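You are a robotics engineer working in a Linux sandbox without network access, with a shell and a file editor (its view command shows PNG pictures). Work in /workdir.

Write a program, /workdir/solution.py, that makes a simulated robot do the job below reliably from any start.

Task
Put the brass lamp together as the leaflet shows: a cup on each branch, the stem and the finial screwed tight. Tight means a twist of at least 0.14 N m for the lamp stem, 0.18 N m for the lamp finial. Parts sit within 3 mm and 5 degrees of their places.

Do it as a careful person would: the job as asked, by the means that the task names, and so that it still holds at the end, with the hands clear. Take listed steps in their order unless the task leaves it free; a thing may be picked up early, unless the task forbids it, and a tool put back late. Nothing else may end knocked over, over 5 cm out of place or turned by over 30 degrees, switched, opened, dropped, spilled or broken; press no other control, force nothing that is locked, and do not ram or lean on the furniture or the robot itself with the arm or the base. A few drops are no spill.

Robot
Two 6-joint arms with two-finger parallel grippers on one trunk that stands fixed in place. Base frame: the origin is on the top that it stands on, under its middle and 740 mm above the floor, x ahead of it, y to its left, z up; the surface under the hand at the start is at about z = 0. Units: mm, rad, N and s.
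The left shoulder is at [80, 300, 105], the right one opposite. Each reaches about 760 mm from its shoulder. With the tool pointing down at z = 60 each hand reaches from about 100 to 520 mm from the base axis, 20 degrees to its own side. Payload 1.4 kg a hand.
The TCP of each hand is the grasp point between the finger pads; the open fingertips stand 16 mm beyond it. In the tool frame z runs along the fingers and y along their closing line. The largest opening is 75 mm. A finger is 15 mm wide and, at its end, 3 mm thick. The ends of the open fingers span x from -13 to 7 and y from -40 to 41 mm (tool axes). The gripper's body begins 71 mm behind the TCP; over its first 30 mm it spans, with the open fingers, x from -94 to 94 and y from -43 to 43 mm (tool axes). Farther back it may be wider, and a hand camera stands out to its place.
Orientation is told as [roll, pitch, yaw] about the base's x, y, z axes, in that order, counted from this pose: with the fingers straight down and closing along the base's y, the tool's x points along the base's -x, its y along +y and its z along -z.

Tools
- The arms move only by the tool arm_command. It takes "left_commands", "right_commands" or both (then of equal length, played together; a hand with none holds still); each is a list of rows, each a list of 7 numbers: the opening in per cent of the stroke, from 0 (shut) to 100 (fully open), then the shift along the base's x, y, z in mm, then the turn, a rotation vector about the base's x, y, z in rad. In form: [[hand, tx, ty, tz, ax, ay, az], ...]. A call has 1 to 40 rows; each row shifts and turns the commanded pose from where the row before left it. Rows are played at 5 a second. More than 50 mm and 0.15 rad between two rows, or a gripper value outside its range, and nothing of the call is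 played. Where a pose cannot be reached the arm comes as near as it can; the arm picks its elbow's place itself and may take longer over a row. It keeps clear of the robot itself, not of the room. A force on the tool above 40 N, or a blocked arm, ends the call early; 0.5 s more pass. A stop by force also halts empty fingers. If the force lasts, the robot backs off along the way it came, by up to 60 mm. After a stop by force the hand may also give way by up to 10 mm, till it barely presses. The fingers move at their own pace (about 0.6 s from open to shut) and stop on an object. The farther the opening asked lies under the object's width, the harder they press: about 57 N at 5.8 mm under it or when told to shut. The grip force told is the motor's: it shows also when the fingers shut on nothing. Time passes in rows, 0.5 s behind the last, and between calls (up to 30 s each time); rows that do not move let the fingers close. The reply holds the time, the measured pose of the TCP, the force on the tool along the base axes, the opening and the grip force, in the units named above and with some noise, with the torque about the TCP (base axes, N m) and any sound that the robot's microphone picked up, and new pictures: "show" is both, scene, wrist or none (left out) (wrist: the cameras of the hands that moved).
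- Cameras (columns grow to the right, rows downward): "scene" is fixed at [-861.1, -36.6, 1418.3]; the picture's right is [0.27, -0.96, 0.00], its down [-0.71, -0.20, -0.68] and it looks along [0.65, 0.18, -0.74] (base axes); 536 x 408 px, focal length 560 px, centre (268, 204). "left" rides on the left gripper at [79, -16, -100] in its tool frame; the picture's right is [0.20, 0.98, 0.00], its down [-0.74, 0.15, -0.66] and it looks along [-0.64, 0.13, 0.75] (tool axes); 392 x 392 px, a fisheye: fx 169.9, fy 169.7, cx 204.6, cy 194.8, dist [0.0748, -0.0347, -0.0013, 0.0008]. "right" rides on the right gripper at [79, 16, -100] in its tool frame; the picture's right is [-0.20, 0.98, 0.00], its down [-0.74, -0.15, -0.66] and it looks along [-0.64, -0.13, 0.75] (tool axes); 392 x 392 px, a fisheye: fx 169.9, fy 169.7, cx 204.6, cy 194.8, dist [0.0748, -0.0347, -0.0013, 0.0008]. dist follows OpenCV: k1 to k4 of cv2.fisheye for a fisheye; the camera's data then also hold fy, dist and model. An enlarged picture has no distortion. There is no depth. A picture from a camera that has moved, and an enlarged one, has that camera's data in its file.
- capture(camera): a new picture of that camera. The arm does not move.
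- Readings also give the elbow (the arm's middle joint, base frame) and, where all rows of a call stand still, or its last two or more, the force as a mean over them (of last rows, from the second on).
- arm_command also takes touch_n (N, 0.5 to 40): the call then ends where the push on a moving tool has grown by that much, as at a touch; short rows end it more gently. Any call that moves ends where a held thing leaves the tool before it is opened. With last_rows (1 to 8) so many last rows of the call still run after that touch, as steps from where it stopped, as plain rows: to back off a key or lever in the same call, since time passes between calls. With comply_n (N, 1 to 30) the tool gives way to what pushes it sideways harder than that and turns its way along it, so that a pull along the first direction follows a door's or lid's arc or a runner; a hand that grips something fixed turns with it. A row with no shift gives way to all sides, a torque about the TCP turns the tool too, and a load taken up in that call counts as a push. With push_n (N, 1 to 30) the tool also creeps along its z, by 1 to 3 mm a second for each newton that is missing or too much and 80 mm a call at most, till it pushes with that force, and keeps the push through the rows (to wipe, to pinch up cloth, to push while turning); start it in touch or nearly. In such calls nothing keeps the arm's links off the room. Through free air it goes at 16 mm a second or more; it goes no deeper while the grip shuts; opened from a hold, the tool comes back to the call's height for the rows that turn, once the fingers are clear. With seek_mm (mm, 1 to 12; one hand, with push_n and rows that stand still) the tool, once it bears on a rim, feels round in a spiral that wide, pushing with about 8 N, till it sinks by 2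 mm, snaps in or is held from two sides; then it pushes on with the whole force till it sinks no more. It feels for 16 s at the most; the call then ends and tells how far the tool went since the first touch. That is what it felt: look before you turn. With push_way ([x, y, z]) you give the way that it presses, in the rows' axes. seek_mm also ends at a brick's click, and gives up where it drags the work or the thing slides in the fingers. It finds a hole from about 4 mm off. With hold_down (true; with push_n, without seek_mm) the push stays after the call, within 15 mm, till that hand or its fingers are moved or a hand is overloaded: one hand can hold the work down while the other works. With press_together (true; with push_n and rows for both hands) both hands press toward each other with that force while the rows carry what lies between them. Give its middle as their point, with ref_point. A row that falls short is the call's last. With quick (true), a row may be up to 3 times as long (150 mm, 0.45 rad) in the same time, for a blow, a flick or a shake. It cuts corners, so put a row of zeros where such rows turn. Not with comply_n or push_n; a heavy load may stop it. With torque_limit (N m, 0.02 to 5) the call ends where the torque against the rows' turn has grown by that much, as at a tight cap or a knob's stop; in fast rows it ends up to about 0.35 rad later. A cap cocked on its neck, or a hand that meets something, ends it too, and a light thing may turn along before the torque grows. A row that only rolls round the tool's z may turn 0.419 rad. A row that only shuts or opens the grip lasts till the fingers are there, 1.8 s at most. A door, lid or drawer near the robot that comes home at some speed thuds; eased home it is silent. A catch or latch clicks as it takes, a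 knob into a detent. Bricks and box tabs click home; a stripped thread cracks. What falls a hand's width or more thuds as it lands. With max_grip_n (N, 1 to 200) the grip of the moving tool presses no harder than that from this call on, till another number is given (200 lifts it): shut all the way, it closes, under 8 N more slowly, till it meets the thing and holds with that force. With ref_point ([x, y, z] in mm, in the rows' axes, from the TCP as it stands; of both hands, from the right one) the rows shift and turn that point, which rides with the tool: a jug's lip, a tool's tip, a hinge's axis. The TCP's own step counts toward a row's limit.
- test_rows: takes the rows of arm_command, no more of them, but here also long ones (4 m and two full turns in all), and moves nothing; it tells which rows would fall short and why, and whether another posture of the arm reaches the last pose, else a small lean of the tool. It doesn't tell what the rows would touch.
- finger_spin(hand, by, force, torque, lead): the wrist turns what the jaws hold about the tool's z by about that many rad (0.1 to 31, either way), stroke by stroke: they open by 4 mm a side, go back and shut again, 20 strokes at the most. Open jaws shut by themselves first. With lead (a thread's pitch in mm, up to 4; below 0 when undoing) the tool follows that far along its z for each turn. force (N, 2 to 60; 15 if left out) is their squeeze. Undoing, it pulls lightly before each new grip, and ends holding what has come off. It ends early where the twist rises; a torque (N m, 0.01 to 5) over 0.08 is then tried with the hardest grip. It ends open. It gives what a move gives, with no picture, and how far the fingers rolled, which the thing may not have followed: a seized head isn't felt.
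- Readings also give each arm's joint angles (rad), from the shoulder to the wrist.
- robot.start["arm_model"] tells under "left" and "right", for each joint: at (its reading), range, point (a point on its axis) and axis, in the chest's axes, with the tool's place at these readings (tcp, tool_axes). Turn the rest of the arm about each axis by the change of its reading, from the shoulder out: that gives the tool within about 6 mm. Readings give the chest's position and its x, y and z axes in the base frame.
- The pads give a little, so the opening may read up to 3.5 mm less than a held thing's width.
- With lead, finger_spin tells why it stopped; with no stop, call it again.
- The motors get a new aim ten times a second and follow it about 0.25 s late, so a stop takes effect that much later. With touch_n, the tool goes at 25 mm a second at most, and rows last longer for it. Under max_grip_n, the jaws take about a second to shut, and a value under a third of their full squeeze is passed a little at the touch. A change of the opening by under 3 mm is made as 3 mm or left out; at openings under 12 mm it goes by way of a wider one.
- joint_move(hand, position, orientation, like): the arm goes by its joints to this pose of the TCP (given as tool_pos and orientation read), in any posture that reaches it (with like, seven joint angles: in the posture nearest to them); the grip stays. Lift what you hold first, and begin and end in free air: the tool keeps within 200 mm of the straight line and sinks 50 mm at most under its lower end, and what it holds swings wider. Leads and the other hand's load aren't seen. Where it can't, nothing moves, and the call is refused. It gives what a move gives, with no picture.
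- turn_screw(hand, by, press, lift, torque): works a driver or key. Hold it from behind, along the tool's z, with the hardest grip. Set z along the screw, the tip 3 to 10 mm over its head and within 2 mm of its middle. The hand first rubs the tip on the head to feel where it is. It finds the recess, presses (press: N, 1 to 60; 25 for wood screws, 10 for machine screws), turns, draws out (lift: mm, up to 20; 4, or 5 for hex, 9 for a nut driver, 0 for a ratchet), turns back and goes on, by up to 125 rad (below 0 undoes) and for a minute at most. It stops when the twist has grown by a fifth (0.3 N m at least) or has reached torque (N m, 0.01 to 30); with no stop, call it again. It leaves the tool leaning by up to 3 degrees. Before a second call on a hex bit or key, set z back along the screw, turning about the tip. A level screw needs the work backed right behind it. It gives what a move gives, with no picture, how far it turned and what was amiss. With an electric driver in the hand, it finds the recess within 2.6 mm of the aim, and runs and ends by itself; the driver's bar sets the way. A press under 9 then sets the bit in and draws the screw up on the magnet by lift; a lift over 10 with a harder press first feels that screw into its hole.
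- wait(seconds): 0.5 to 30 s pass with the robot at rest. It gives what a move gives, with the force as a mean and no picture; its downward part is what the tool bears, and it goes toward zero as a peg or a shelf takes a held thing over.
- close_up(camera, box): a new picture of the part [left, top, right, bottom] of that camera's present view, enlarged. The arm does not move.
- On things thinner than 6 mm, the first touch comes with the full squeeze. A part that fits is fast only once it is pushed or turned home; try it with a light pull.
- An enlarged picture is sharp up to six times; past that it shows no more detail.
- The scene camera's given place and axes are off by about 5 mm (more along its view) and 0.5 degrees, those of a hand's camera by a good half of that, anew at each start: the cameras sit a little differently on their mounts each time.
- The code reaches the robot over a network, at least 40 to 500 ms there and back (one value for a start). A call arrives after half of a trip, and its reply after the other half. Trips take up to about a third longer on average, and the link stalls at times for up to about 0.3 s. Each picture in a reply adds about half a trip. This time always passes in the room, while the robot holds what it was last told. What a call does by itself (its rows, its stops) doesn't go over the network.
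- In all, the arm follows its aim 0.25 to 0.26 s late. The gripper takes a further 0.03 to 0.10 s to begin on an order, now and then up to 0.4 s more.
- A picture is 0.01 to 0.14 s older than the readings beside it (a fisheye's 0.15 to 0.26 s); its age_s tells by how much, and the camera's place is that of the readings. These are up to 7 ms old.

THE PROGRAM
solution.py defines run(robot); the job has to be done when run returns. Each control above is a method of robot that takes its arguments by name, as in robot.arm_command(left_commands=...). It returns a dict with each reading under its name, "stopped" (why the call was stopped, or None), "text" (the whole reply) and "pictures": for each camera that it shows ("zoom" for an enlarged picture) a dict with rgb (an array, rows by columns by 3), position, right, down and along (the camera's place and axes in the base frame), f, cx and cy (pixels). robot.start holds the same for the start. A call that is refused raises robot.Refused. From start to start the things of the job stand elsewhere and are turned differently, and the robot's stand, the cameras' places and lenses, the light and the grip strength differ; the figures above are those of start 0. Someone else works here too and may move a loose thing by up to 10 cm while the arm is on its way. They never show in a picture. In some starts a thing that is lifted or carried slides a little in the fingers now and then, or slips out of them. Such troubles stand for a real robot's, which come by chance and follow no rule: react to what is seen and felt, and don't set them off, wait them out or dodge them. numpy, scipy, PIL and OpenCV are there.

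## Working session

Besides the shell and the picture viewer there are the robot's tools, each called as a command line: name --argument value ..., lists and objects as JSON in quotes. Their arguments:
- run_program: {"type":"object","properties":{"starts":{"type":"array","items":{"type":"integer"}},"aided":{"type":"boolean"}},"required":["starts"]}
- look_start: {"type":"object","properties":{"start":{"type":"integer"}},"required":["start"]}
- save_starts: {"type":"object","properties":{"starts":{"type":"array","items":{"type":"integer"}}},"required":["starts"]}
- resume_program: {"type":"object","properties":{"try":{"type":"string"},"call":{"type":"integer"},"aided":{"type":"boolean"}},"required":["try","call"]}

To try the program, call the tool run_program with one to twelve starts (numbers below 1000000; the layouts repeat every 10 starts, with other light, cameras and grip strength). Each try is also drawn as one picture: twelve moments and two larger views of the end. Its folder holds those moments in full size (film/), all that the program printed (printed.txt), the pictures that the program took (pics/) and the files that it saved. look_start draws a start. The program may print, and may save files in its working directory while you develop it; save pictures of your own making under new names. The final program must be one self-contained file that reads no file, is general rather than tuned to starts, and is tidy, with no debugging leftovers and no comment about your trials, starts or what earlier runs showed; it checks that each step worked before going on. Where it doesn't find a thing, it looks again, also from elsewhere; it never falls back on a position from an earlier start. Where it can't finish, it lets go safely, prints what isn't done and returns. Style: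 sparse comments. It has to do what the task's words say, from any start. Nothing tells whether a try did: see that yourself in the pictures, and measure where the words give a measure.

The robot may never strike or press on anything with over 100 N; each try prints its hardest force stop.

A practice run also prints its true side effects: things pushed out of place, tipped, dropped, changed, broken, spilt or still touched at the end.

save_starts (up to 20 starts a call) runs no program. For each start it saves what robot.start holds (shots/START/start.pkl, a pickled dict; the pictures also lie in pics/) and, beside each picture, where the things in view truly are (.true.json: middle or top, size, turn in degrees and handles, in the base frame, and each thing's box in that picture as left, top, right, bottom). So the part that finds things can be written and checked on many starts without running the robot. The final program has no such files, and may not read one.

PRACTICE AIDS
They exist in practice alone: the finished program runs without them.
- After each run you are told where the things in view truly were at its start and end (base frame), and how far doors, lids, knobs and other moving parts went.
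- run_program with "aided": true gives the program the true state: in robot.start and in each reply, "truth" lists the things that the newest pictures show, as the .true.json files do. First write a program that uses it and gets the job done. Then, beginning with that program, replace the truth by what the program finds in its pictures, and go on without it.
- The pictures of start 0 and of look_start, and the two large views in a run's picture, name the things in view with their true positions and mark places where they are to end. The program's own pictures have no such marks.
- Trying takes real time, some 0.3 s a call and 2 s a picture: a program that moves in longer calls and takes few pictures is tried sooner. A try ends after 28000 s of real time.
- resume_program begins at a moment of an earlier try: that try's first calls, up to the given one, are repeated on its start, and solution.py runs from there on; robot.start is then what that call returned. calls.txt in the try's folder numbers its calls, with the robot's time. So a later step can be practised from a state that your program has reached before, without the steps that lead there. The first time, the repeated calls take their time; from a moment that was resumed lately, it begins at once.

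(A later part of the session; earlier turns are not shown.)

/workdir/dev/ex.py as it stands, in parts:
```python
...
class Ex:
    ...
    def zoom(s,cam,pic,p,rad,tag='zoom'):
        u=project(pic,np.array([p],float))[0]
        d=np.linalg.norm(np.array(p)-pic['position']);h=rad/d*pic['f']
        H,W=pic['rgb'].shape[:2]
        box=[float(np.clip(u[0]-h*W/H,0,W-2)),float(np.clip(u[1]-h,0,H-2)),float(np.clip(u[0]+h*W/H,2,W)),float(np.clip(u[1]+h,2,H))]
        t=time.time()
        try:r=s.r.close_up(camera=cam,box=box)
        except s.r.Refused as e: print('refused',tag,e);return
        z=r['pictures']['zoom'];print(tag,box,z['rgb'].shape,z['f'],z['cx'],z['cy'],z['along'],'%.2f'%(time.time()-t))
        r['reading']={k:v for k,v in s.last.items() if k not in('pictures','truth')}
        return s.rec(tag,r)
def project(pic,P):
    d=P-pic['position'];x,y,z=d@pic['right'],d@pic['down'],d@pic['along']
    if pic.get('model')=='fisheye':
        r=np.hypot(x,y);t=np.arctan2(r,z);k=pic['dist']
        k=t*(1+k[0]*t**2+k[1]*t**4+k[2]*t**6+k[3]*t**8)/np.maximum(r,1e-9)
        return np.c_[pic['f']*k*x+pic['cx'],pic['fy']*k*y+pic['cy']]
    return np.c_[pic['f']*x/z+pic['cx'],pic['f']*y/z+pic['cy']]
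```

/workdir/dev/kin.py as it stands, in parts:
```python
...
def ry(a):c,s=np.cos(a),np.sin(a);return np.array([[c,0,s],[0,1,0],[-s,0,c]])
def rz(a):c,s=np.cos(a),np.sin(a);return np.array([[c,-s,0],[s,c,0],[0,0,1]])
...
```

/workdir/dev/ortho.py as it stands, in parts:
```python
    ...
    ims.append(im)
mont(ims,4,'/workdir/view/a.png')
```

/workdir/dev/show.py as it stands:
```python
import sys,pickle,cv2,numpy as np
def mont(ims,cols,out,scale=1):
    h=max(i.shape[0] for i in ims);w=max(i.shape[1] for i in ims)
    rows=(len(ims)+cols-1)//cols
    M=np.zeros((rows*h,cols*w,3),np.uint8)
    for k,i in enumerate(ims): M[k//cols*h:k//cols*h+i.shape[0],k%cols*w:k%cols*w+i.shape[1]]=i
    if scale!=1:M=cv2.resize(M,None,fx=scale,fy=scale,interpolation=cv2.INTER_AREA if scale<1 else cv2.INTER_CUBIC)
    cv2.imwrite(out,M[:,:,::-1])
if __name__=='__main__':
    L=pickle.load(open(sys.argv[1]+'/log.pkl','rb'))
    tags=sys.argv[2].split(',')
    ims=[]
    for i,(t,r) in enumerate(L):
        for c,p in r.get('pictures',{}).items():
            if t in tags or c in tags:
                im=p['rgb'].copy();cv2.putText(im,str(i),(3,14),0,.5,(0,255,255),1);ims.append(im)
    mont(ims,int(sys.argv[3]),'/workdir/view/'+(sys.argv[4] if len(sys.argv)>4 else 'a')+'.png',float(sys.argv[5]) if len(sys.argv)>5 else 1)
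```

run_program --starts '[20,21,22,23,24,25,26,27,28,29,11,15]' --aided true

```text
start 20: the program ran to its end; ended at 17 s after 29 calls; force stops 0; side effects: none; picture: runs/005_start20/film.png
truly, at the start (base frame, mm): lamp foot middle [308.0, 136.0, 60.0], turned -49.0 degrees; lamp branch middle [548.0, 587.0, 21.0], turned 178.0 degrees; oil cup middle [133.0, 213.0, 16.0], turned 168.0 degrees; lamp branch middle [466.0, 520.0, 21.0], turned 7.0 degrees; oil cup middle [82.0, 129.0, 16.0], turned 149.0 degrees; lamp branch middle [743.0, 301.0, 21.0], turned -32.0 degrees; oil cup middle [1.0, 158.0, 16.0], turned 125.0 degrees; lamp branch middle [493.0, 162.0, 21.0], turned 145.0 degrees; oil cup middle [268.0, 323.0, 16.0], turned 103.0 degrees; lamp branch middle [406.0, 261.0, 21.0], turned -14.0 degrees; oil cup middle [216.0, 4.0, 16.0], turned 156.0 degrees; drip dish middle [253.0, -74.0, 5.0], turned -59.0 degrees; ball spacer middle [619.0, 288.0, 11.0], turned -93.0 degrees; oil bowl middle [100.0, -123.0, 11.0], turned 107.0 degrees; lamp stem middle [326.0, -46.0, 15.0], turned -147.0 degrees; lamp finial middle [668.0, 524.0, 13.0], turned -32.0 degrees
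truly, at the end (base frame, mm): lamp foot middle [308.0, 136.0, 60.0], turned -49.0 degrees; lamp branch middle [548.0, 587.0, 21.0], turned 178.0 degrees; oil cup middle [133.0, 213.0, 16.0], turned 168.0 degrees; lamp branch middle [466.0, 520.0, 21.0], turned 7.0 degrees; oil cup middle [82.0, 129.0, 16.0], turned 149.0 degrees; lamp branch middle [743.0, 301.0, 21.0], turned -32.0 degrees; oil cup middle [1.0, 158.0, 16.0], turned 125.0 degrees; lamp branch middle [493.0, 162.0, 21.0], turned 145.0 degrees; lamp branch middle [406.0, 261.0, 21.0], turned -14.0 degrees; oil cup middle [216.0, 4.0, 16.0], turned 156.0 degrees; drip dish middle [253.0, -74.0, 5.0], turned -59.0 degrees; ball spacer middle [619.0, 288.0, 11.0], turned -93.0 degrees; oil bowl middle [100.0, -123.0, 11.0], turned 107.0 degrees; lamp stem middle [326.0, -46.0, 15.0], turned -147.0 degrees; lamp finial middle [668.0, 524.0, 13.0], turned -32.0 degrees; lid middle [205.0, -474.0, 190.0], turned -135.0 degrees

start 21: the program ran to its end; ended at 13 s after 30 calls; force stops 0; side effects: none; picture: runs/005_start21/film.png
truly, at the start (base frame, mm): lamp foot middle [394.0, 198.0, 60.0], turned 35.0 degrees; lamp branch middle [422.0, 603.0, 21.0], turned 58.0 degrees; oil cup middle [-80.0, 120.0, 16.0], turned -152.0 degrees; lamp branch middle [532.0, 228.0, 21.0], turned 132.0 degrees; oil cup middle [207.0, 312.0, 16.0], turned 102.0 degrees; lamp branch middle [293.0, 430.0, 21.0], turned -180.0 degrees; oil cup middle [84.0, -128.0, 16.0], turned 40.0 degrees; lamp branch middle [497.0, 686.0, 21.0], turned -22.0 degrees; oil cup middle [223.0, 172.0, 16.0], turned 141.0 degrees; lamp branch middle [690.0, 283.0, 21.0], turned -50.0 degrees; oil cup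 middle [76.0, 159.0, 16.0], turned 65.0 degrees; drip dish middle [146.0, 224.0, 5.0], turned -121.0 degrees; ball spacer middle [351.0, 328.0, 11.0], turned -4.0 degrees; oil bowl middle [255.0, -11.0, 11.0], turned -112.0 degrees; lamp stem middle [431.0, 76.0, 14.0], turned 42.0 degrees; lamp finial middle [674.0, 535.0, 13.0], turned -148.0 degrees
truly, at the end (base frame, mm): lamp foot middle [394.0, 198.0, 60.0], turned 35.0 degrees; lamp branch middle [422.0, 603.0, 21.0], turned 58.0 degrees; oil cup middle [-80.0, 120.0, 16.0], turned -152.0 degrees; lamp branch middle [532.0, 228.0, 21.0], turned 132.0 degrees; oil cup middle [207.0, 312.0, 16.0], turned 102.0 degrees; lamp branch middle [293.0, 430.0, 21.0], turned -180.0 degrees; oil cup middle [84.0, -128.0, 16.0], turned 40.0 degrees; lamp branch middle [497.0, 686.0, 21.0], turned -22.0 degrees; oil cup middle [223.0, 172.0, 16.0], turned 141.0 degrees; lamp branch middle [690.0, 283.0, 21.0], turned -50.0 degrees; oil cup middle [76.0, 159.0, 16.0], turned 65.0 degrees; drip dish middle [146.0, 224.0, 5.0], turned -121.0 degrees; ball spacer middle [351.0, 328.0, 11.0], turned -4.0 degrees; oil bowl middle [255.0, -11.0, 11.0], turned -112.0 degrees; lamp stem middle [431.0, 76.0, 14.0], turned 42.0 degrees; lamp finial middle [674.0, 535.0, 13.0], turned -148.0 degrees

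start 22: the program ran to its end; ended at 11 s after 30 calls; force stops 0; side effects: none; picture: runs/005_start22/film.png
truly, at the start (base frame, mm): lamp foot middle [389.0, 156.0, 60.0], turned -137.0 degrees; lamp branch middle [796.0, 356.0, 21.0], turned 41.0 degrees; oil cup middle [230.0, 98.0, 16.0], turned 23.0 degrees; lamp branch middle [333.0, 360.0, 21.0], turned 20.0 degrees; oil cup middle [179.0, 227.0, 16.0], turned -7.0 degrees; lamp branch middle [576.0, 158.0, 21.0], turned 150.0 degrees; oil cup middle [181.0, -152.0, 16.0], turned -161.0 degrees; lamp branch middle [663.0, 507.0, 21.0], turned -67.0 degrees; oil cup middle [432.0, 15.0, 16.0], turned 38.0 degrees; lamp branch middle [446.0, 287.0, 21.0], turned 113.0 degrees; oil cup middle [286.0, 257.0, 16.0], turned 97.0 degrees; drip dish middle [295.0, -29.0, 5.0], turned 180.0 degrees; ball spacer middle [406.0, 488.0, 11.0], turned -175.0 degrees; oil bowl middle [266.0, -239.0, 11.0], turned 81.0 degrees; lamp stem middle [690.0, 349.0, 14.0], turned -113.0 degrees; lamp finial middle [806.0, 266.0, 13.0], turned -18.0 degrees
truly, at the end (base frame, mm): lamp foot middle [389.0, 156.0, 60.0], turned -137.0 degrees; lamp branch middle [796.0, 356.0, 21.0], turned 41.0 degrees; oil cup middle [230.0, 98.0, 16.0], turned 23.0 degrees; lamp branch middle [333.0, 360.0, 21.0], turned 20.0 degrees; oil cup middle [179.0, 227.0, 16.0], turned -7.0 degrees; lamp branch middle [576.0, 158.0, 21.0], turned 150.0 degrees; oil cup middle [181.0, -152.0, 16.0], turned -161.0 degrees; lamp branch middle [663.0, 507.0, 21.0], turned -67.0 degrees; oil cup middle [432.0, 15.0, 16.0], turned 38.0 degrees; lamp branch middle [446.0, 287.0, 21.0], turned 113.0 degrees; oil cup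 middle [286.0, 257.0, 16.0], turned 97.0 degrees; drip dish middle [295.0, -29.0, 5.0], turned 180.0 degrees; ball spacer middle [406.0, 488.0, 11.0], turned -175.0 degrees; oil bowl middle [266.0, -239.0, 11.0], turned 81.0 degrees; lamp stem middle [690.0, 349.0, 14.0], turned -113.0 degrees; lamp finial middle [806.0, 266.0, 13.0], turned -18.0 degrees

start 23: the program ran to its end; ended at 12 s after 30 calls; force stops 0; side effects: none; picture: runs/005_start23/film.png
truly, at the start (base frame, mm): lamp foot middle [437.0, 208.0, 60.0], turned 131.0 degrees; lamp branch middle [435.0, 518.0, 21.0], turned -107.0 degrees; oil cup middle [127.0, 80.0, 16.0], turned -47.0 degrees; lamp branch middle [772.0, 394.0, 21.0], turned 146.0 degrees; oil cup middle [429.0, 6.0, 16.0], turned 128.0 degrees; lamp branch middle [740.0, 250.0, 21.0], turned 91.0 degrees; oil cup middle [30.0, 126.0, 16.0], turned 13.0 degrees; lamp branch middle [332.0, 267.0, 21.0], turned -144.0 degrees; oil cup middle [183.0, 136.0, 16.0], turned 63.0 degrees; lamp branch middle [595.0, 280.0, 9.0], turned -167.0 degrees; oil cup middle [239.0, 94.0, 16.0], turned -44.0 degrees; drip dish middle [127.0, -117.0, 5.0], turned -103.0 degrees; ball spacer middle [386.0, 370.0, 11.0], turned -149.0 degrees; oil bowl middle [258.0, -171.0, 11.0], turned 148.0 degrees; lamp stem middle [337.0, 135.0, 14.0], turned -45.0 degrees; lamp finial middle [586.0, 121.0, 13.0], turned -58.0 degrees
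truly, at the end (base frame, mm): lamp foot middle [437.0, 208.0, 60.0], turned 131.0 degrees; lamp branch middle [435.0, 518.0, 21.0], turned -107.0 degrees; oil cup middle [127.0, 80.0, 16.0], turned -47.0 degrees; lamp branch middle [772.0, 394.0, 21.0], turned 146.0 degrees; oil cup middle [429.0, 6.0, 16.0], turned 128.0 degrees; lamp branch middle [740.0, 250.0, 21.0], turned 91.0 degrees; oil cup middle [30.0, 126.0, 16.0], turned 13.0 degrees; lamp branch middle [332.0, 267.0, 21.0], turned -144.0 degrees; oil cup middle [183.0, 136.0, 16.0], turned 63.0 degrees; lamp branch middle [595.0, 280.0, 9.0], turned -167.0 degrees; oil cup middle [239.0, 94.0, 16.0], turned -44.0 degrees; drip dish middle [127.0, -117.0, 5.0], turned -103.0 degrees; ball spacer middle [386.0, 370.0, 11.0], turned -149.0 degrees; oil bowl middle [258.0, -171.0, 11.0], turned 148.0 degrees; lamp stem middle [337.0, 135.0, 14.0], turned -45.0 degrees; lamp finial middle [586.0, 121.0, 13.0], turned -58.0 degrees

start 24: the program ran to its end; ended at 27 s after 30 calls; force stops 0; side effects: none; picture: runs/005_start24/film.png
truly, at the start (base frame, mm): lamp foot middle [410.0, 156.0, 60.0], turned -135.0 degrees; lamp branch middle [761.0, 364.0, 21.0], turned 141.0 degrees; oil cup middle [268.0, 168.0, 16.0], turned -120.0 degrees; lamp branch middle [662.0, 557.0, 21.0], turned 123.0 degrees; oil cup middle [200.0, -144.0, 16.0], turned -149.0 degrees; lamp branch middle [519.0, 485.0, 21.0], turned -35.0 degrees; oil cup middle [207.0, 235.0, 16.0], turned -72.0 degrees; lamp branch middle [564.0, 154.0, 21.0], turned -42.0 degrees; oil cup middle [490.0, 37.0, 16.0], turned -65.0 degrees; lamp branch middle [252.0, 334.0, 21.0], turned -14.0 degrees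; oil cup middle [251.0, -1.0, 16.0], turned 158.0 degrees; drip dish middle [338.0, 256.0, 5.0], turned -28.0 degrees; ball spacer middle [420.0, 487.0, 11.0], turned 59.0 degrees; oil bowl middle [321.0, -226.0, 11.0], turned 125.0 degrees; lamp stem middle [482.0, 243.0, 16.0], turned 113.0 degrees; lamp finial middle [663.0, 269.0, 13.0], turned 142.0 degrees
truly, at the end (base frame, mm): lamp foot middle [410.0, 156.0, 60.0], turned -135.0 degrees; lamp branch middle [761.0, 364.0, 21.0], turned 141.0 degrees; oil cup middle [268.0, 168.0, 16.0], turned -120.0 degrees; lamp branch middle [662.0, 557.0, 21.0], turned 123.0 degrees; oil cup middle [200.0, -144.0, 16.0], turned -149.0 degrees; lamp branch middle [519.0, 485.0, 21.0], turned -35.0 degrees; oil cup middle [207.0, 235.0, 16.0], turned -72.0 degrees; lamp branch middle [564.0, 154.0, 21.0], turned -42.0 degrees; oil cup middle [490.0, 37.0, 16.0], turned -65.0 degrees; lamp branch middle [252.0, 334.0, 21.0], turned -14.0 degrees; oil cup middle [251.0, -1.0, 16.0], turned 158.0 degrees; drip dish middle [338.0, 256.0, 5.0], turned -28.0 degrees; ball spacer middle [420.0, 487.0, 11.0], turned 59.0 degrees; oil bowl middle [321.0, -226.0, 11.0], turned 125.0 degrees; lamp stem middle [482.0, 243.0, 16.0], turned 113.0 degrees; lamp finial middle [663.0, 269.0, 13.0], turned 142.0 degrees

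start 25: the program ran to its end; ended at 18 s after 30 calls; force stops 0; side effects: none; picture: runs/005_start25/film.png
truly, at the start (base frame, mm): lamp foot middle [382.0, 190.0, 60.0], turned -138.0 degrees; lamp branch middle [703.0, 477.0, 21.0], turned -128.0 degrees; oil cup middle [486.0, 56.0, 16.0], turned -71.0 degrees; lamp branch middle [320.0, 344.0, 21.0], turned -33.0 degrees; oil cup middle [295.0, 3.0, 16.0], turned 52.0 degrees; lamp branch middle [494.0, 243.0, 21.0], turned -40.0 degrees; oil cup middle [110.0, 133.0, 16.0], turned 123.0 degrees; lamp branch middle [530.0, 455.0, 34.0], turned -109.0 degrees; oil cup middle [249.0, 269.0, 16.0], turned 35.0 degrees; lamp branch middle [620.0, 373.0, 21.0], turned -134.0 degrees; oil cup middle [122.0, -66.0, 16.0], turned 128.0 degrees; drip dish middle [250.0, 142.0, 5.0], turned -140.0 degrees; ball spacer middle [557.0, 130.0, 11.0], turned -76.0 degrees; oil bowl middle [177.0, 35.0, 11.0], turned 36.0 degrees; lamp stem middle [419.0, 493.0, 14.0], turned 5.0 degrees; lamp finial middle [800.0, 355.0, 13.0], turned -137.0 degrees
truly, at the end (base frame, mm): lamp foot middle [382.0, 190.0, 60.0], turned -138.0 degrees; lamp branch middle [703.0, 477.0, 21.0], turned -128.0 degrees; oil cup middle [486.0, 56.0, 16.0], turned -71.0 degrees; lamp branch middle [320.0, 344.0, 21.0], turned -33.0 degrees; oil cup middle [295.0, 3.0, 16.0], turned 52.0 degrees; lamp branch middle [494.0, 243.0, 21.0], turned -40.0 degrees; oil cup middle [110.0, 133.0, 16.0], turned 123.0 degrees; lamp branch middle [530.0, 455.0, 34.0], turned -109.0 degrees; oil cup middle [249.0, 269.0, 16.0], turned 35.0 degrees; lamp branch middle [620.0, 373.0, 21.0], turned -134.0 degrees; oil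 cup middle [122.0, -66.0, 16.0], turned 128.0 degrees; drip dish middle [250.0, 142.0, 5.0], turned -140.0 degrees; ball spacer middle [557.0, 130.0, 11.0], turned -76.0 degrees; oil bowl middle [177.0, 35.0, 11.0], turned 36.0 degrees; lamp stem middle [419.0, 493.0, 14.0], turned 5.0 degrees; lamp finial middle [800.0, 355.0, 13.0], turned -137.0 degrees

start 26: the program ran to its end; ended at 19 s after 30 calls; force stops 0; side effects: none; picture: runs/005_start26/film.png
truly, at the start (base frame, mm): lamp foot middle [330.0, 50.0, 60.0], turned -90.0 degrees; lamp branch middle [240.0, 342.0, 29.0], turned 172.0 degrees; oil cup middle [144.0, -121.0, 16.0], turned -124.0 degrees; lamp branch middle [137.0, 202.0, 21.0], turned -143.0 degrees; oil cup middle [169.0, 40.0, 16.0], turned 6.0 degrees; lamp branch middle [447.0, 286.0, 21.0], turned 63.0 degrees; oil cup middle [428.0, -344.0, 16.0], turned 90.0 degrees; lamp branch middle [231.0, 150.0, 21.0], turned 90.0 degrees; oil cup middle [369.0, -140.0, 16.0], turned -160.0 degrees; lamp branch middle [484.0, 5.0, 21.0], turned 133.0 degrees; oil cup middle [306.0, -223.0, 16.0], turned -156.0 degrees; drip dish middle [463.0, 93.0, 5.0], turned -134.0 degrees; ball spacer middle [473.0, 411.0, 11.0], turned 76.0 degrees; oil bowl middle [537.0, -231.0, 11.0], turned -99.0 degrees; lamp stem middle [304.0, 486.0, 14.0], turned 135.0 degrees; lamp finial middle [455.0, 179.0, 13.0], turned 93.0 degrees
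truly, at the end (base frame, mm): lamp foot middle [330.0, 50.0, 60.0], turned -90.0 degrees; lamp branch middle [240.0, 342.0, 29.0], turned 172.0 degrees; oil cup middle [144.0, -121.0, 16.0], turned -124.0 degrees; lamp branch middle [137.0, 202.0, 21.0], turned -143.0 degrees; oil cup middle [169.0, 40.0, 16.0], turned 6.0 degrees; lamp branch middle [447.0, 286.0, 21.0], turned 63.0 degrees; oil cup middle [428.0, -344.0, 16.0], turned 90.0 degrees; lamp branch middle [231.0, 150.0, 21.0], turned 90.0 degrees; oil cup middle [369.0, -140.0, 16.0], turned -160.0 degrees; lamp branch middle [484.0, 5.0, 21.0], turned 133.0 degrees; oil cup middle [306.0, -223.0, 16.0], turned -156.0 degrees; drip dish middle [463.0, 93.0, 5.0], turned -134.0 degrees; ball spacer middle [473.0, 411.0, 11.0], turned 76.0 degrees; oil bowl middle [537.0, -231.0, 11.0], turned -99.0 degrees; lamp stem middle [304.0, 486.0, 14.0], turned 135.0 degrees; lamp finial middle [455.0, 179.0, 13.0], turned 93.0 degrees

start 27: the program ran to its end; ended at 10 s after 30 calls; force stops 0; side effects: none; picture: runs/005_start27/film.png
truly, at the start (base frame, mm): lamp foot middle [339.0, 156.0, 60.0], turned -135.0 degrees; oil cup middle [297.0, 270.0, 16.0], turned -46.0 degrees; lamp branch middle [306.0, 468.0, 21.0], turned 16.0 degrees; oil cup middle [109.0, -62.0, 16.0], turned -65.0 degrees; lamp branch middle [707.0, 249.0, 21.0], turned -53.0 degrees; oil cup middle [124.0, 173.0, 16.0], turned 162.0 degrees; lamp branch middle [210.0, 234.0, 21.0], turned 98.0 degrees; oil cup middle [397.0, 1.0, 16.0], turned -178.0 degrees; lamp branch middle [563.0, 190.0, 21.0], turned 98.0 degrees; oil cup middle [154.0, 20.0, 16.0], turned -54.0 degrees; drip dish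 middle [288.0, -65.0, 5.0], turned 128.0 degrees; ball spacer middle [479.0, 132.0, 11.0], turned -94.0 degrees; oil bowl middle [308.0, -226.0, 11.0], turned 46.0 degrees; lamp stem middle [586.0, 306.0, 14.0], turned 11.0 degrees; lamp finial middle [445.0, 217.0, 13.0], turned 102.0 degrees; branch holder middle [488.0, 389.0, 13.0], turned -135.0 degrees
truly, at the end (base frame, mm): lamp foot middle [339.0, 156.0, 60.0], turned -135.0 degrees; lamp branch middle [565.0, 420.0, 33.0], turned -157.0 degrees; oil cup middle [297.0, 270.0, 16.0], turned -46.0 degrees; lamp branch middle [306.0, 468.0, 21.0], turned 16.0 degrees; oil cup middle [109.0, -62.0, 16.0], turned -65.0 degrees; lamp branch middle [707.0, 249.0, 21.0], turned -53.0 degrees; oil cup middle [124.0, 173.0, 16.0], turned 162.0 degrees; lamp branch middle [210.0, 234.0, 21.0], turned 98.0 degrees; oil cup middle [397.0, 1.0, 16.0], turned -178.0 degrees; lamp branch middle [563.0, 190.0, 21.0], turned 98.0 degrees; oil cup middle [154.0, 20.0, 16.0], turned -54.0 degrees; drip dish middle [288.0, -65.0, 5.0], turned 128.0 degrees; ball spacer middle [479.0, 132.0, 11.0], turned -94.0 degrees; oil bowl middle [308.0, -226.0, 11.0], turned 46.0 degrees; lamp stem middle [586.0, 306.0, 14.0], turned 11.0 degrees; lamp finial middle [445.0, 217.0, 13.0], turned 102.0 degrees

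start 28: the program ran to its end; ended at 19 s after 30 calls; force stops 0; side effects: none; picture: runs/005_start28/film.png
truly, at the start (base frame, mm): lamp foot middle [344.0, 216.0, 60.0], turned 137.0 degrees; lamp branch middle [652.0, 345.0, 21.0], turned 66.0 degrees; oil cup middle [192.0, 261.0, 16.0], turned -113.0 degrees; lamp branch middle [373.0, 353.0, 21.0], turned 132.0 degrees; oil cup middle [-34.0, 148.0, 16.0], turned -26.0 degrees; lamp branch middle [449.0, 302.0, 21.0], turned 39.0 degrees; oil cup middle [140.0, -12.0, 16.0], turned 55.0 degrees; lamp branch middle [615.0, 607.0, 21.0], turned -64.0 degrees; oil cup middle [162.0, 131.0, 16.0], turned 170.0 degrees; lamp branch middle [180.0, 377.0, 21.0], turned 114.0 degrees; oil cup middle [197.0, -104.0, 16.0], turned -78.0 degrees; drip dish middle [518.0, 270.0, 5.0], turned 71.0 degrees; ball spacer middle [281.0, 307.0, 11.0], turned -102.0 degrees; oil bowl middle [276.0, 57.0, 11.0], turned 51.0 degrees; lamp stem middle [386.0, 38.0, 14.0], turned -122.0 degrees; lamp finial middle [274.0, 435.0, 13.0], turned -2.0 degrees
truly, at the end (base frame, mm): lamp foot middle [344.0, 216.0, 60.0], turned 137.0 degrees; lamp branch middle [652.0, 345.0, 21.0], turned 66.0 degrees; oil cup middle [192.0, 261.0, 16.0], turned -113.0 degrees; lamp branch middle [373.0, 353.0, 21.0], turned 132.0 degrees; oil cup middle [-34.0, 148.0, 16.0], turned -26.0 degrees; lamp branch middle [449.0, 302.0, 21.0], turned 39.0 degrees; oil cup middle [140.0, -12.0, 16.0], turned 55.0 degrees; lamp branch middle [615.0, 607.0, 21.0], turned -64.0 degrees; oil cup middle [162.0, 131.0, 16.0], turned 170.0 degrees; lamp branch middle [180.0, 377.0, 21.0], turned 114.0 degrees; oil cup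 middle [197.0, -104.0, 16.0], turned -78.0 degrees; drip dish middle [518.0, 270.0, 5.0], turned 71.0 degrees; ball spacer middle [281.0, 307.0, 11.0], turned -102.0 degrees; oil bowl middle [276.0, 57.0, 11.0], turned 51.0 degrees; lamp stem middle [386.0, 38.0, 14.0], turned -122.0 degrees; lamp finial middle [274.0, 435.0, 13.0], turned -2.0 degrees

start 29: the program ran to its end; ended at 12 s after 30 calls; force stops 0; side effects: none; picture: runs/005_start29/film.png
truly, at the start (base frame, mm): lamp foot middle [365.0, 209.0, 60.0], turned 38.0 degrees; lamp branch middle [599.0, 278.0, 21.0], turned 52.0 degrees; oil cup middle [398.0, 79.0, 16.0], turned -53.0 degrees; lamp branch middle [648.0, 492.0, 21.0], turned 140.0 degrees; oil cup middle [22.0, -115.0, 16.0], turned 21.0 degrees; lamp branch middle [306.0, 396.0, 21.0], turned -46.0 degrees; lamp branch middle [212.0, 341.0, 21.0], turned -41.0 degrees; oil cup middle [219.0, -12.0, 16.0], turned 123.0 degrees; lamp branch middle [713.0, 387.0, 21.0], turned 32.0 degrees; oil cup middle [-11.0, 129.0, 16.0], turned -47.0 degrees; drip dish middle [530.0, 165.0, 5.0], turned 82.0 degrees; ball spacer middle [340.0, 12.0, 11.0], turned 65.0 degrees; oil bowl middle [295.0, -229.0, 11.0], turned -124.0 degrees; lamp stem middle [214.0, 208.0, 14.0], turned 144.0 degrees; lamp finial middle [624.0, 208.0, 13.0], turned 129.0 degrees; branch holder middle [488.0, 389.0, 13.0], turned -135.0 degrees
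truly, at the end (base frame, mm): lamp foot middle [365.0, 209.0, 60.0], turned 38.0 degrees; lamp branch middle [599.0, 278.0, 21.0], turned 52.0 degrees; oil cup middle [398.0, 79.0, 16.0], turned -53.0 degrees; lamp branch middle [648.0, 492.0, 21.0], turned 140.0 degrees; oil cup middle [22.0, -115.0, 16.0], turned 21.0 degrees; lamp branch middle [306.0, 396.0, 21.0], turned -46.0 degrees; oil cup middle [106.0, -25.0, 16.0], turned -73.0 degrees; lamp branch middle [212.0, 341.0, 21.0], turned -41.0 degrees; oil cup middle [219.0, -12.0, 16.0], turned 123.0 degrees; lamp branch middle [713.0, 387.0, 21.0], turned 32.0 degrees; oil cup middle [-11.0, 129.0, 16.0], turned -47.0 degrees; drip dish middle [530.0, 165.0, 5.0], turned 82.0 degrees; ball spacer middle [340.0, 12.0, 11.0], turned 65.0 degrees; oil bowl middle [295.0, -229.0, 11.0], turned -124.0 degrees; lamp stem middle [214.0, 208.0, 14.0], turned 144.0 degrees; lamp finial middle [624.0, 208.0, 13.0], turned 129.0 degrees

start 11: the program ran to its end; ended at 11 s after 30 calls; force stops 0; side effects: none; picture: runs/005_start11/film.png
truly, at the start (base frame, mm): lamp foot middle [394.0, 198.0, 60.0], turned 35.0 degrees; lamp branch middle [422.0, 603.0, 21.0], turned 58.0 degrees; oil cup middle [-80.0, 120.0, 16.0], turned -152.0 degrees; lamp branch middle [532.0, 228.0, 21.0], turned 132.0 degrees; oil cup middle [207.0, 312.0, 16.0], turned 102.0 degrees; lamp branch middle [293.0, 430.0, 21.0], turned -180.0 degrees; oil cup middle [84.0, -128.0, 16.0], turned 40.0 degrees; lamp branch middle [497.0, 686.0, 21.0], turned -22.0 degrees; oil cup middle [223.0, 172.0, 16.0], turned 141.0 degrees; lamp branch middle [690.0, 283.0, 21.0], turned -50.0 degrees; oil cup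 middle [76.0, 159.0, 16.0], turned 65.0 degrees; drip dish middle [146.0, 224.0, 5.0], turned -121.0 degrees; ball spacer middle [351.0, 328.0, 11.0], turned -4.0 degrees; oil bowl middle [255.0, -11.0, 11.0], turned -112.0 degrees; lamp stem middle [431.0, 76.0, 14.0], turned 42.0 degrees; lamp finial middle [674.0, 535.0, 13.0], turned -148.0 degrees
truly, at the end (base frame, mm): lamp foot middle [394.0, 198.0, 60.0], turned 35.0 degrees; lamp branch middle [422.0, 603.0, 21.0], turned 58.0 degrees; oil cup middle [-80.0, 120.0, 16.0], turned -152.0 degrees; lamp branch middle [532.0, 228.0, 21.0], turned 132.0 degrees; oil cup middle [207.0, 312.0, 16.0], turned 102.0 degrees; lamp branch middle [293.0, 430.0, 21.0], turned -180.0 degrees; oil cup middle [84.0, -128.0, 16.0], turned 40.0 degrees; lamp branch middle [497.0, 686.0, 21.0], turned -22.0 degrees; oil cup middle [223.0, 172.0, 16.0], turned 141.0 degrees; lamp branch middle [690.0, 283.0, 21.0], turned -50.0 degrees; oil cup middle [76.0, 159.0, 16.0], turned 65.0 degrees; drip dish middle [146.0, 224.0, 5.0], turned -121.0 degrees; ball spacer middle [351.0, 328.0, 11.0], turned -4.0 degrees; oil bowl middle [255.0, -11.0, 11.0], turned -112.0 degrees; lamp stem middle [431.0, 76.0, 14.0], turned 42.0 degrees; lamp finial middle [674.0, 535.0, 13.0], turned -148.0 degrees

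start 15: the program ran to its end; ended at 13 s after 30 calls; force stops 0; side effects: none; picture: runs/005_start15/film.png
truly, at the start (base frame, mm): lamp foot middle [382.0, 190.0, 60.0], turned -138.0 degrees; lamp branch middle [703.0, 477.0, 21.0], turned -128.0 degrees; oil cup middle [486.0, 56.0, 16.0], turned -71.0 degrees; lamp branch middle [320.0, 344.0, 21.0], turned -33.0 degrees; oil cup middle [295.0, 3.0, 16.0], turned 52.0 degrees; lamp branch middle [494.0, 243.0, 21.0], turned -40.0 degrees; oil cup middle [110.0, 133.0, 16.0], turned 123.0 degrees; lamp branch middle [530.0, 455.0, 34.0], turned -109.0 degrees; oil cup middle [249.0, 269.0, 16.0], turned 35.0 degrees; lamp branch middle [620.0, 373.0, 21.0], turned -134.0 degrees; oil cup middle [122.0, -66.0, 16.0], turned 128.0 degrees; drip dish middle [250.0, 142.0, 5.0], turned -140.0 degrees; ball spacer middle [557.0, 130.0, 11.0], turned -76.0 degrees; oil bowl middle [177.0, 35.0, 11.0], turned 36.0 degrees; lamp stem middle [419.0, 493.0, 14.0], turned 5.0 degrees; lamp finial middle [800.0, 355.0, 13.0], turned -137.0 degrees
truly, at the end (base frame, mm): lamp foot middle [382.0, 190.0, 60.0], turned -138.0 degrees; lamp branch middle [703.0, 477.0, 21.0], turned -128.0 degrees; oil cup middle [486.0, 56.0, 16.0], turned -71.0 degrees; lamp branch middle [320.0, 344.0, 21.0], turned -33.0 degrees; oil cup middle [295.0, 3.0, 16.0], turned 52.0 degrees; lamp branch middle [494.0, 243.0, 21.0], turned -40.0 degrees; oil cup middle [110.0, 133.0, 16.0], turned 123.0 degrees; lamp branch middle [530.0, 455.0, 34.0], turned -109.0 degrees; oil cup middle [249.0, 269.0, 16.0], turned 35.0 degrees; lamp branch middle [620.0, 373.0, 21.0], turned -134.0 degrees; oil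 cup middle [122.0, -66.0, 16.0], turned 128.0 degrees; drip dish middle [250.0, 142.0, 5.0], turned -140.0 degrees; ball spacer middle [557.0, 130.0, 11.0], turned -76.0 degrees; oil bowl middle [177.0, 35.0, 11.0], turned 36.0 degrees; lamp stem middle [419.0, 493.0, 14.0], turned 5.0 degrees; lamp finial middle [800.0, 355.0, 13.0], turned -137.0 degrees
```

```bash
cd /workdir; ls runs; du -sh runs; df -h . | tail -1
```

```text
002_start1
003_start9
004_start8
005_start11
005_start15
005_start20
005_start21
005_start22
005_start23
005_start24
005_start25
005_start26
005_start27
005_start28
005_start29
411M	runs
/dev/vda        252G  1.8G   80G   3% /
```

```bash
cd /workdir
cat > dev/data.py <<'E'
import pickle,glob,numpy as np
from kin import *
def zooms(name,runs=None):
    out=[]
    for d in runs or ['/workdir/runs/004_start8']+sorted(glob.glob('/workdir/runs/005_*')):
        L=pickle.load(open(d+'/log.pkl','rb'))
        sc=[r for t,r in L if t=='move' and 'scene' in r.get('pictures',{})][0]
        tr=[t for t in sc['truth'] if t['name']==name]
        zs=[r['pictures']['zoom'] for t,r in L if t==name]
        for z in zs:
            def off(t):
                d=np.array(t['centre'])-z['position'];return np.hypot(z['f']*(d@z['right'])/(d@z['along'])+z['cx']-268,z['f']*(d@z['down'])/(d@z['along'])+z['cy']-204)
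            out.append((d.split('start')[-1],z,min(tr,key=off)))
    return out
E
cat > dev/rect.py <<'E'
import cv2,sys
from data import *
from ex import project
from show import mont
def rect(z,o,a,b,xr,yr,s):
    xs,ys=np.meshgrid(np.arange(xr[0],xr[1],1/s),np.arange(yr[1],yr[0],-1/s))
    P=o+xs[...,None]*a+ys[...,None]*b
    u=project(z,P.reshape(-1,3)).astype(np.float32).reshape(*xs.shape,2)
    im=cv2.remap(z['rgb'],u[...,0],u[...,1],cv2.INTER_CUBIC)
    g=im.copy()
    for x in range(-200,200,10):
        X=int(round((x-xr[0])*s));cv2.line(g,(X,0),(X,2000),(0,255,255),1);cv2.putText(im,str(x),(X+2,12),0,.4,(255,255,255),1)
        Y=int(round((yr[1]-x)*s));cv2.line(g,(0,Y),(2000,Y),(0,255,255),1);cv2.putText(im,str(x),(2,Y-2),0,.4,(255,255,255),1)
    return cv2.addWeighted(im,.75,g,.25,0)
def view(z,t):
    v=z['position']-np.array(t['centre']);return v/np.linalg.norm(v)
if __name__=='__main__':
    ims=[]
    Z=zooms('lamp branch')
    def side(e):
        y=np.radians(e[2]['yaw']);return abs(view(e[1],e[2])@[-np.sin(y),np.cos(y),0])
    Z.sort(key=side,reverse=True)
    for st,z,t in Z[:2]:
        y=np.radians(t['yaw']);print(st,t,side((st,z,t)))
        R=rz(y)@ry(np.radians(-8));
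        ims.append(rect(z,np.array(t['centre']),R[:,0],R[:,2],(-65,65),(-40,40),7))
    for n in('lamp stem','lamp finial'):
        Z=zooms(n)
        ax=lambda t:np.array([np.cos(np.radians(t['yaw'])),np.sin(np.radians(t['yaw'])),0])
        for k in (0,1):
            f=lambda e:abs(view(e[1],e[2])@(rz(k*np.pi/2)@ax(e[2])))+np.linalg.norm(e[1]['position'])/5000
            st,z,t=min(Z,key=f);a=rz(k*np.pi/2)@ax(t);b=np.cross(view(z,t),a);b/=np.linalg.norm(b);print(n,st,t)
            ims.append(rect(z,np.array(t['centre']),a,b,(-85,85) if 'stem' in n else (-50,50),(-30,30),5.3 if 'stem' in n else 9))
    mont(ims,2,'/workdir/view/a.png')
E
cd dev && python3 rect.py
```

```text
27 {'name': 'lamp branch', 'centre': [563.0, 190.0, 21.0], 'size': [94.0, 22.0, 52.0], 'yaw': 98.0, 'tilt': 8, 'foot_top_z': [-11.0, 53.0]} 0.8673365512775142
28 {'name': 'lamp branch', 'centre': [615.0, 607.0, 21.0], 'size': [94.0, 22.0, 52.0], 'yaw': -64.0, 'tilt': 8, 'foot_top_z': [-11.0, 53.0]} 0.819111013635529
lamp stem 15 {'name': 'lamp stem', 'centre': [419.0, 493.0, 14.0], 'size': [32.0, 32.0, 139.0], 'yaw': 5.0, 'tilt': 92, 'foot_top_z': [-4.0, 32.0]}
lamp stem 27 {'name': 'lamp stem', 'centre': [586.0, 306.0, 14.0], 'size': [32.0, 32.0, 139.0], 'yaw': 11.0, 'tilt': 92, 'foot_top_z': [-4.0, 32.0]}
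lamp finial 27 {'name': 'lamp finial', 'centre': [445.0, 217.0, 13.0], 'size': [26.0, 26.0, 58.0], 'yaw': 102.0, 'tilt': 92, 'foot_top_z': [-1.0, 26.0]}
lamp finial 21 {'name': 'lamp finial', 'centre': [674.0, 535.0, 13.0], 'size': [26.0, 26.0, 58.0], 'yaw': -148.0, 'tilt': 92, 'foot_top_z': [-1.0, 26.0]}
```

View /workdir/view/a.png

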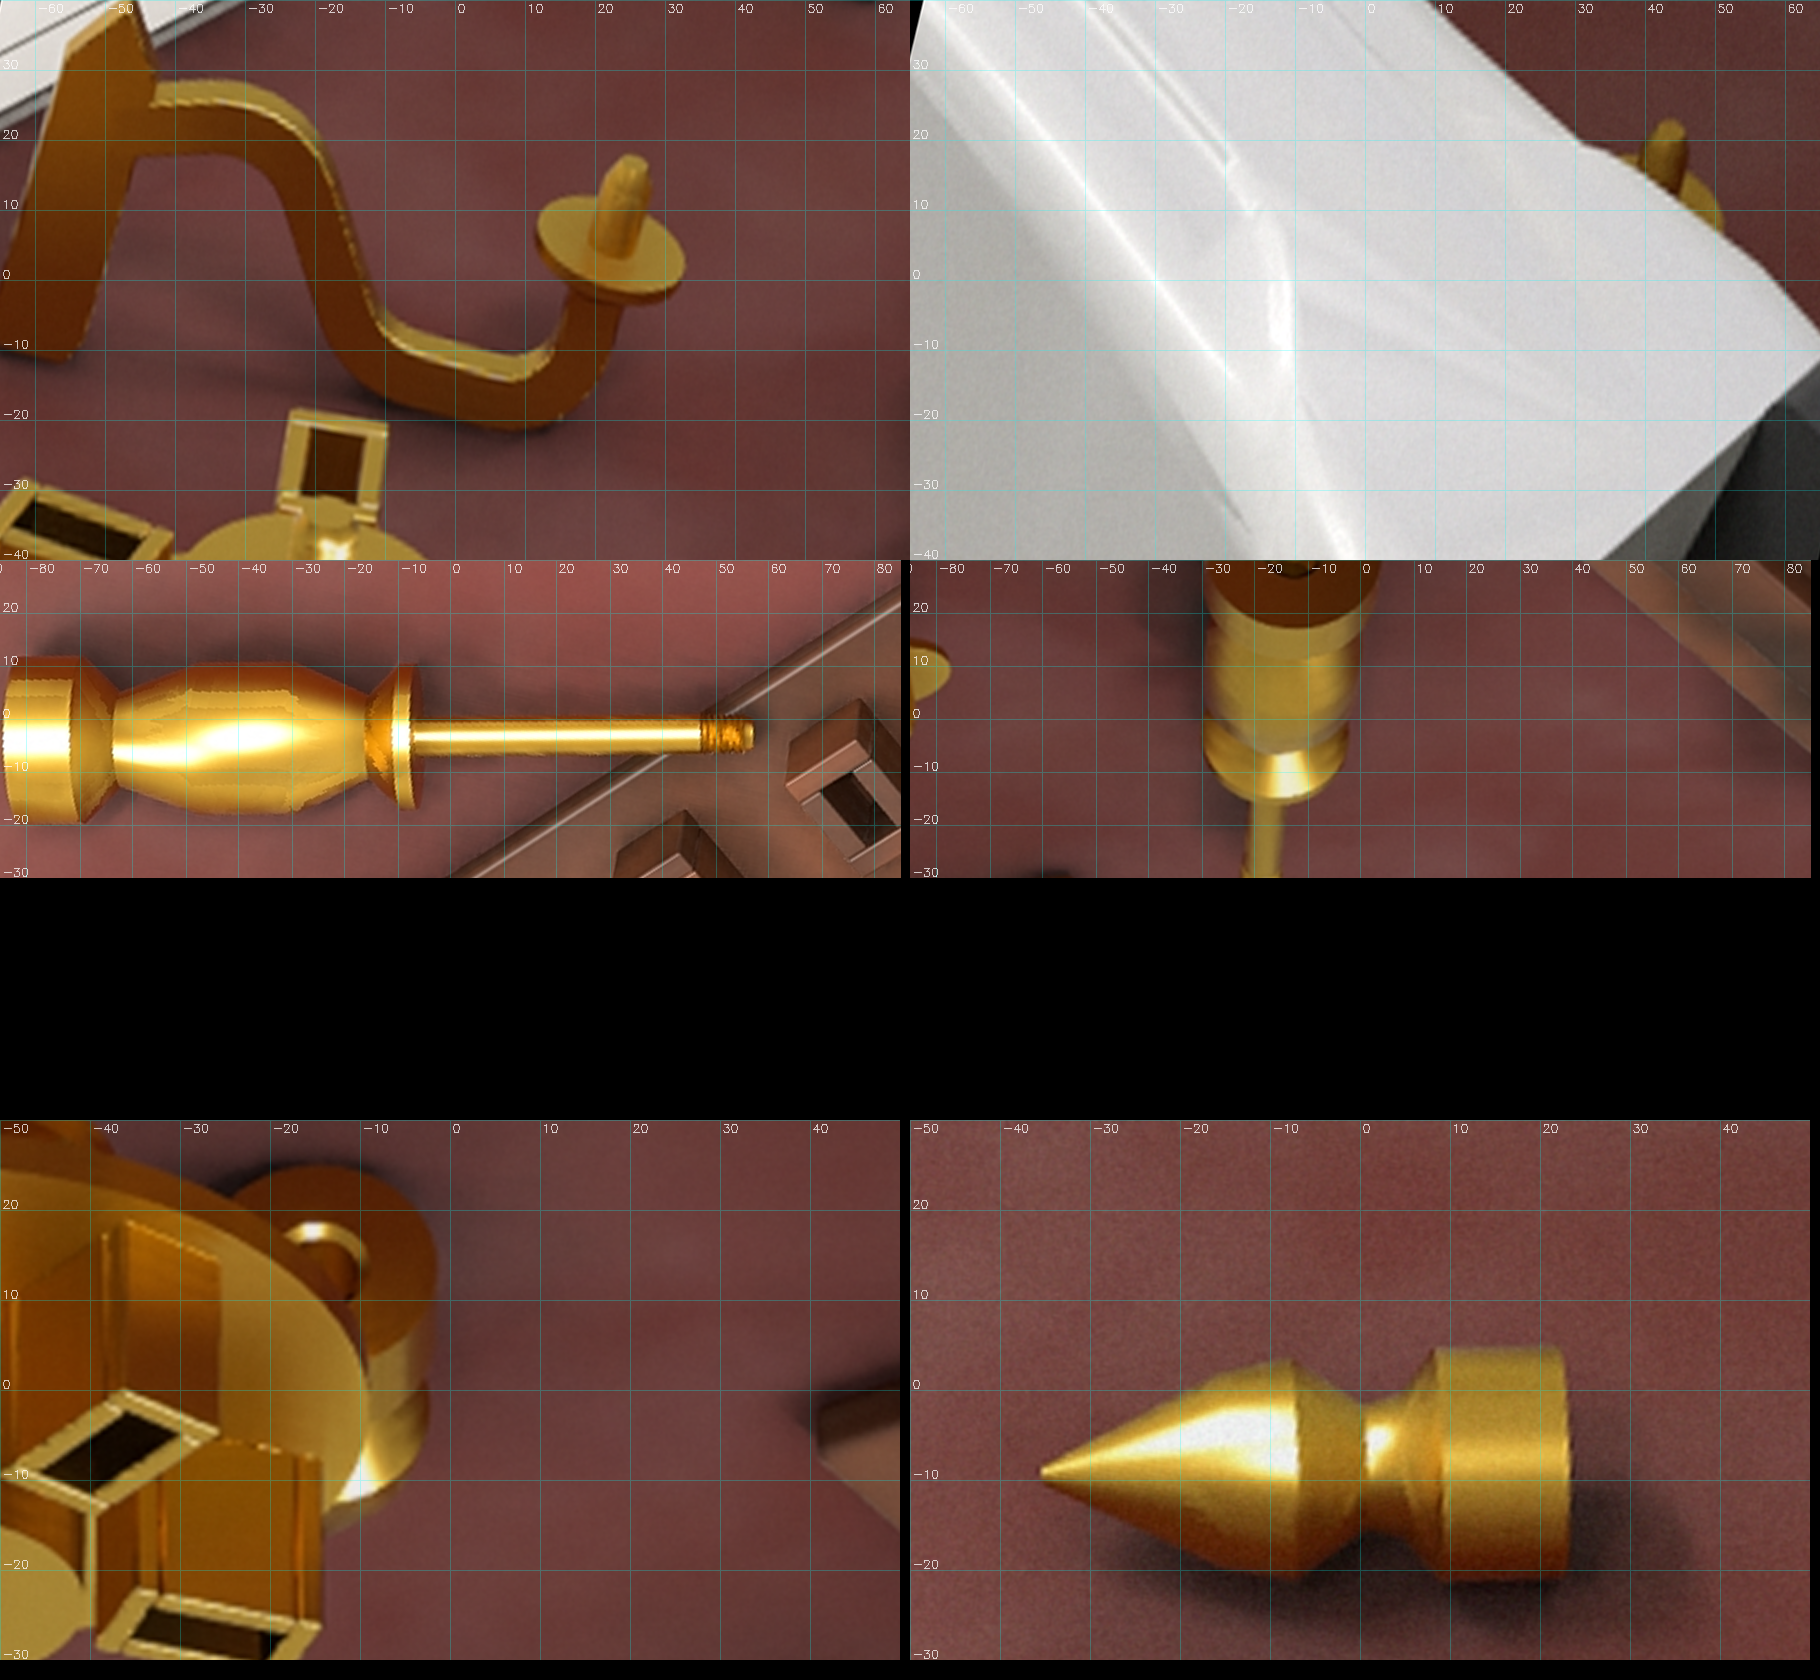

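```bash
cd /workdir/dev && cat > t.py <<'E'
from rect import *
Z=zooms('lamp branch')
st,z,t=[e for e in Z if e[0]=='27' and e[2]['yaw']==98][0]
R=rz(np.radians(t['yaw']))@ry(np.radians(8))
a=rect(z,np.array(t['centre'])+R@[-63,0,-20],R[:,0],R[:,2],(-8,102),(-10,60),9)
ims=[a]
def up(n,st,xr,yr,s,k=0):
    Z=zooms(n);Z=[e for e in Z if e[0]==st];_,z,t=Z[k];v=view(z,t);a=np.cross([0,0,1],v);a/=np.linalg.norm(a)
    print(n,np.degrees(np.arcsin(v[2])))
    return rect(z,np.array(t['centre'])*[1,1,0],a,np.array([0,0,1.]),xr,yr,s)
b=up('lamp foot','8',(-75,75),(-5,125),4.8,1)
mont([a,b],2,'/workdir/view/a.png')
mont([up('oil cup','8',(-35,35),(-12,50),8),up('drip dish','8',(-35,35),(-25,35),8),up('ball spacer','8',(-35,35),(-15,45),8),up('oil bowl','8',(-55,55),(-30,55),5)],4,'/workdir/view/b.png',.8)
E
python3 t.py
```

```text
lamp foot 33.305103423706186
oil cup 35.26177746607495
drip dish 37.368815692297225
ball spacer 37.448397428975504
oil bowl 31.120127636278898
```

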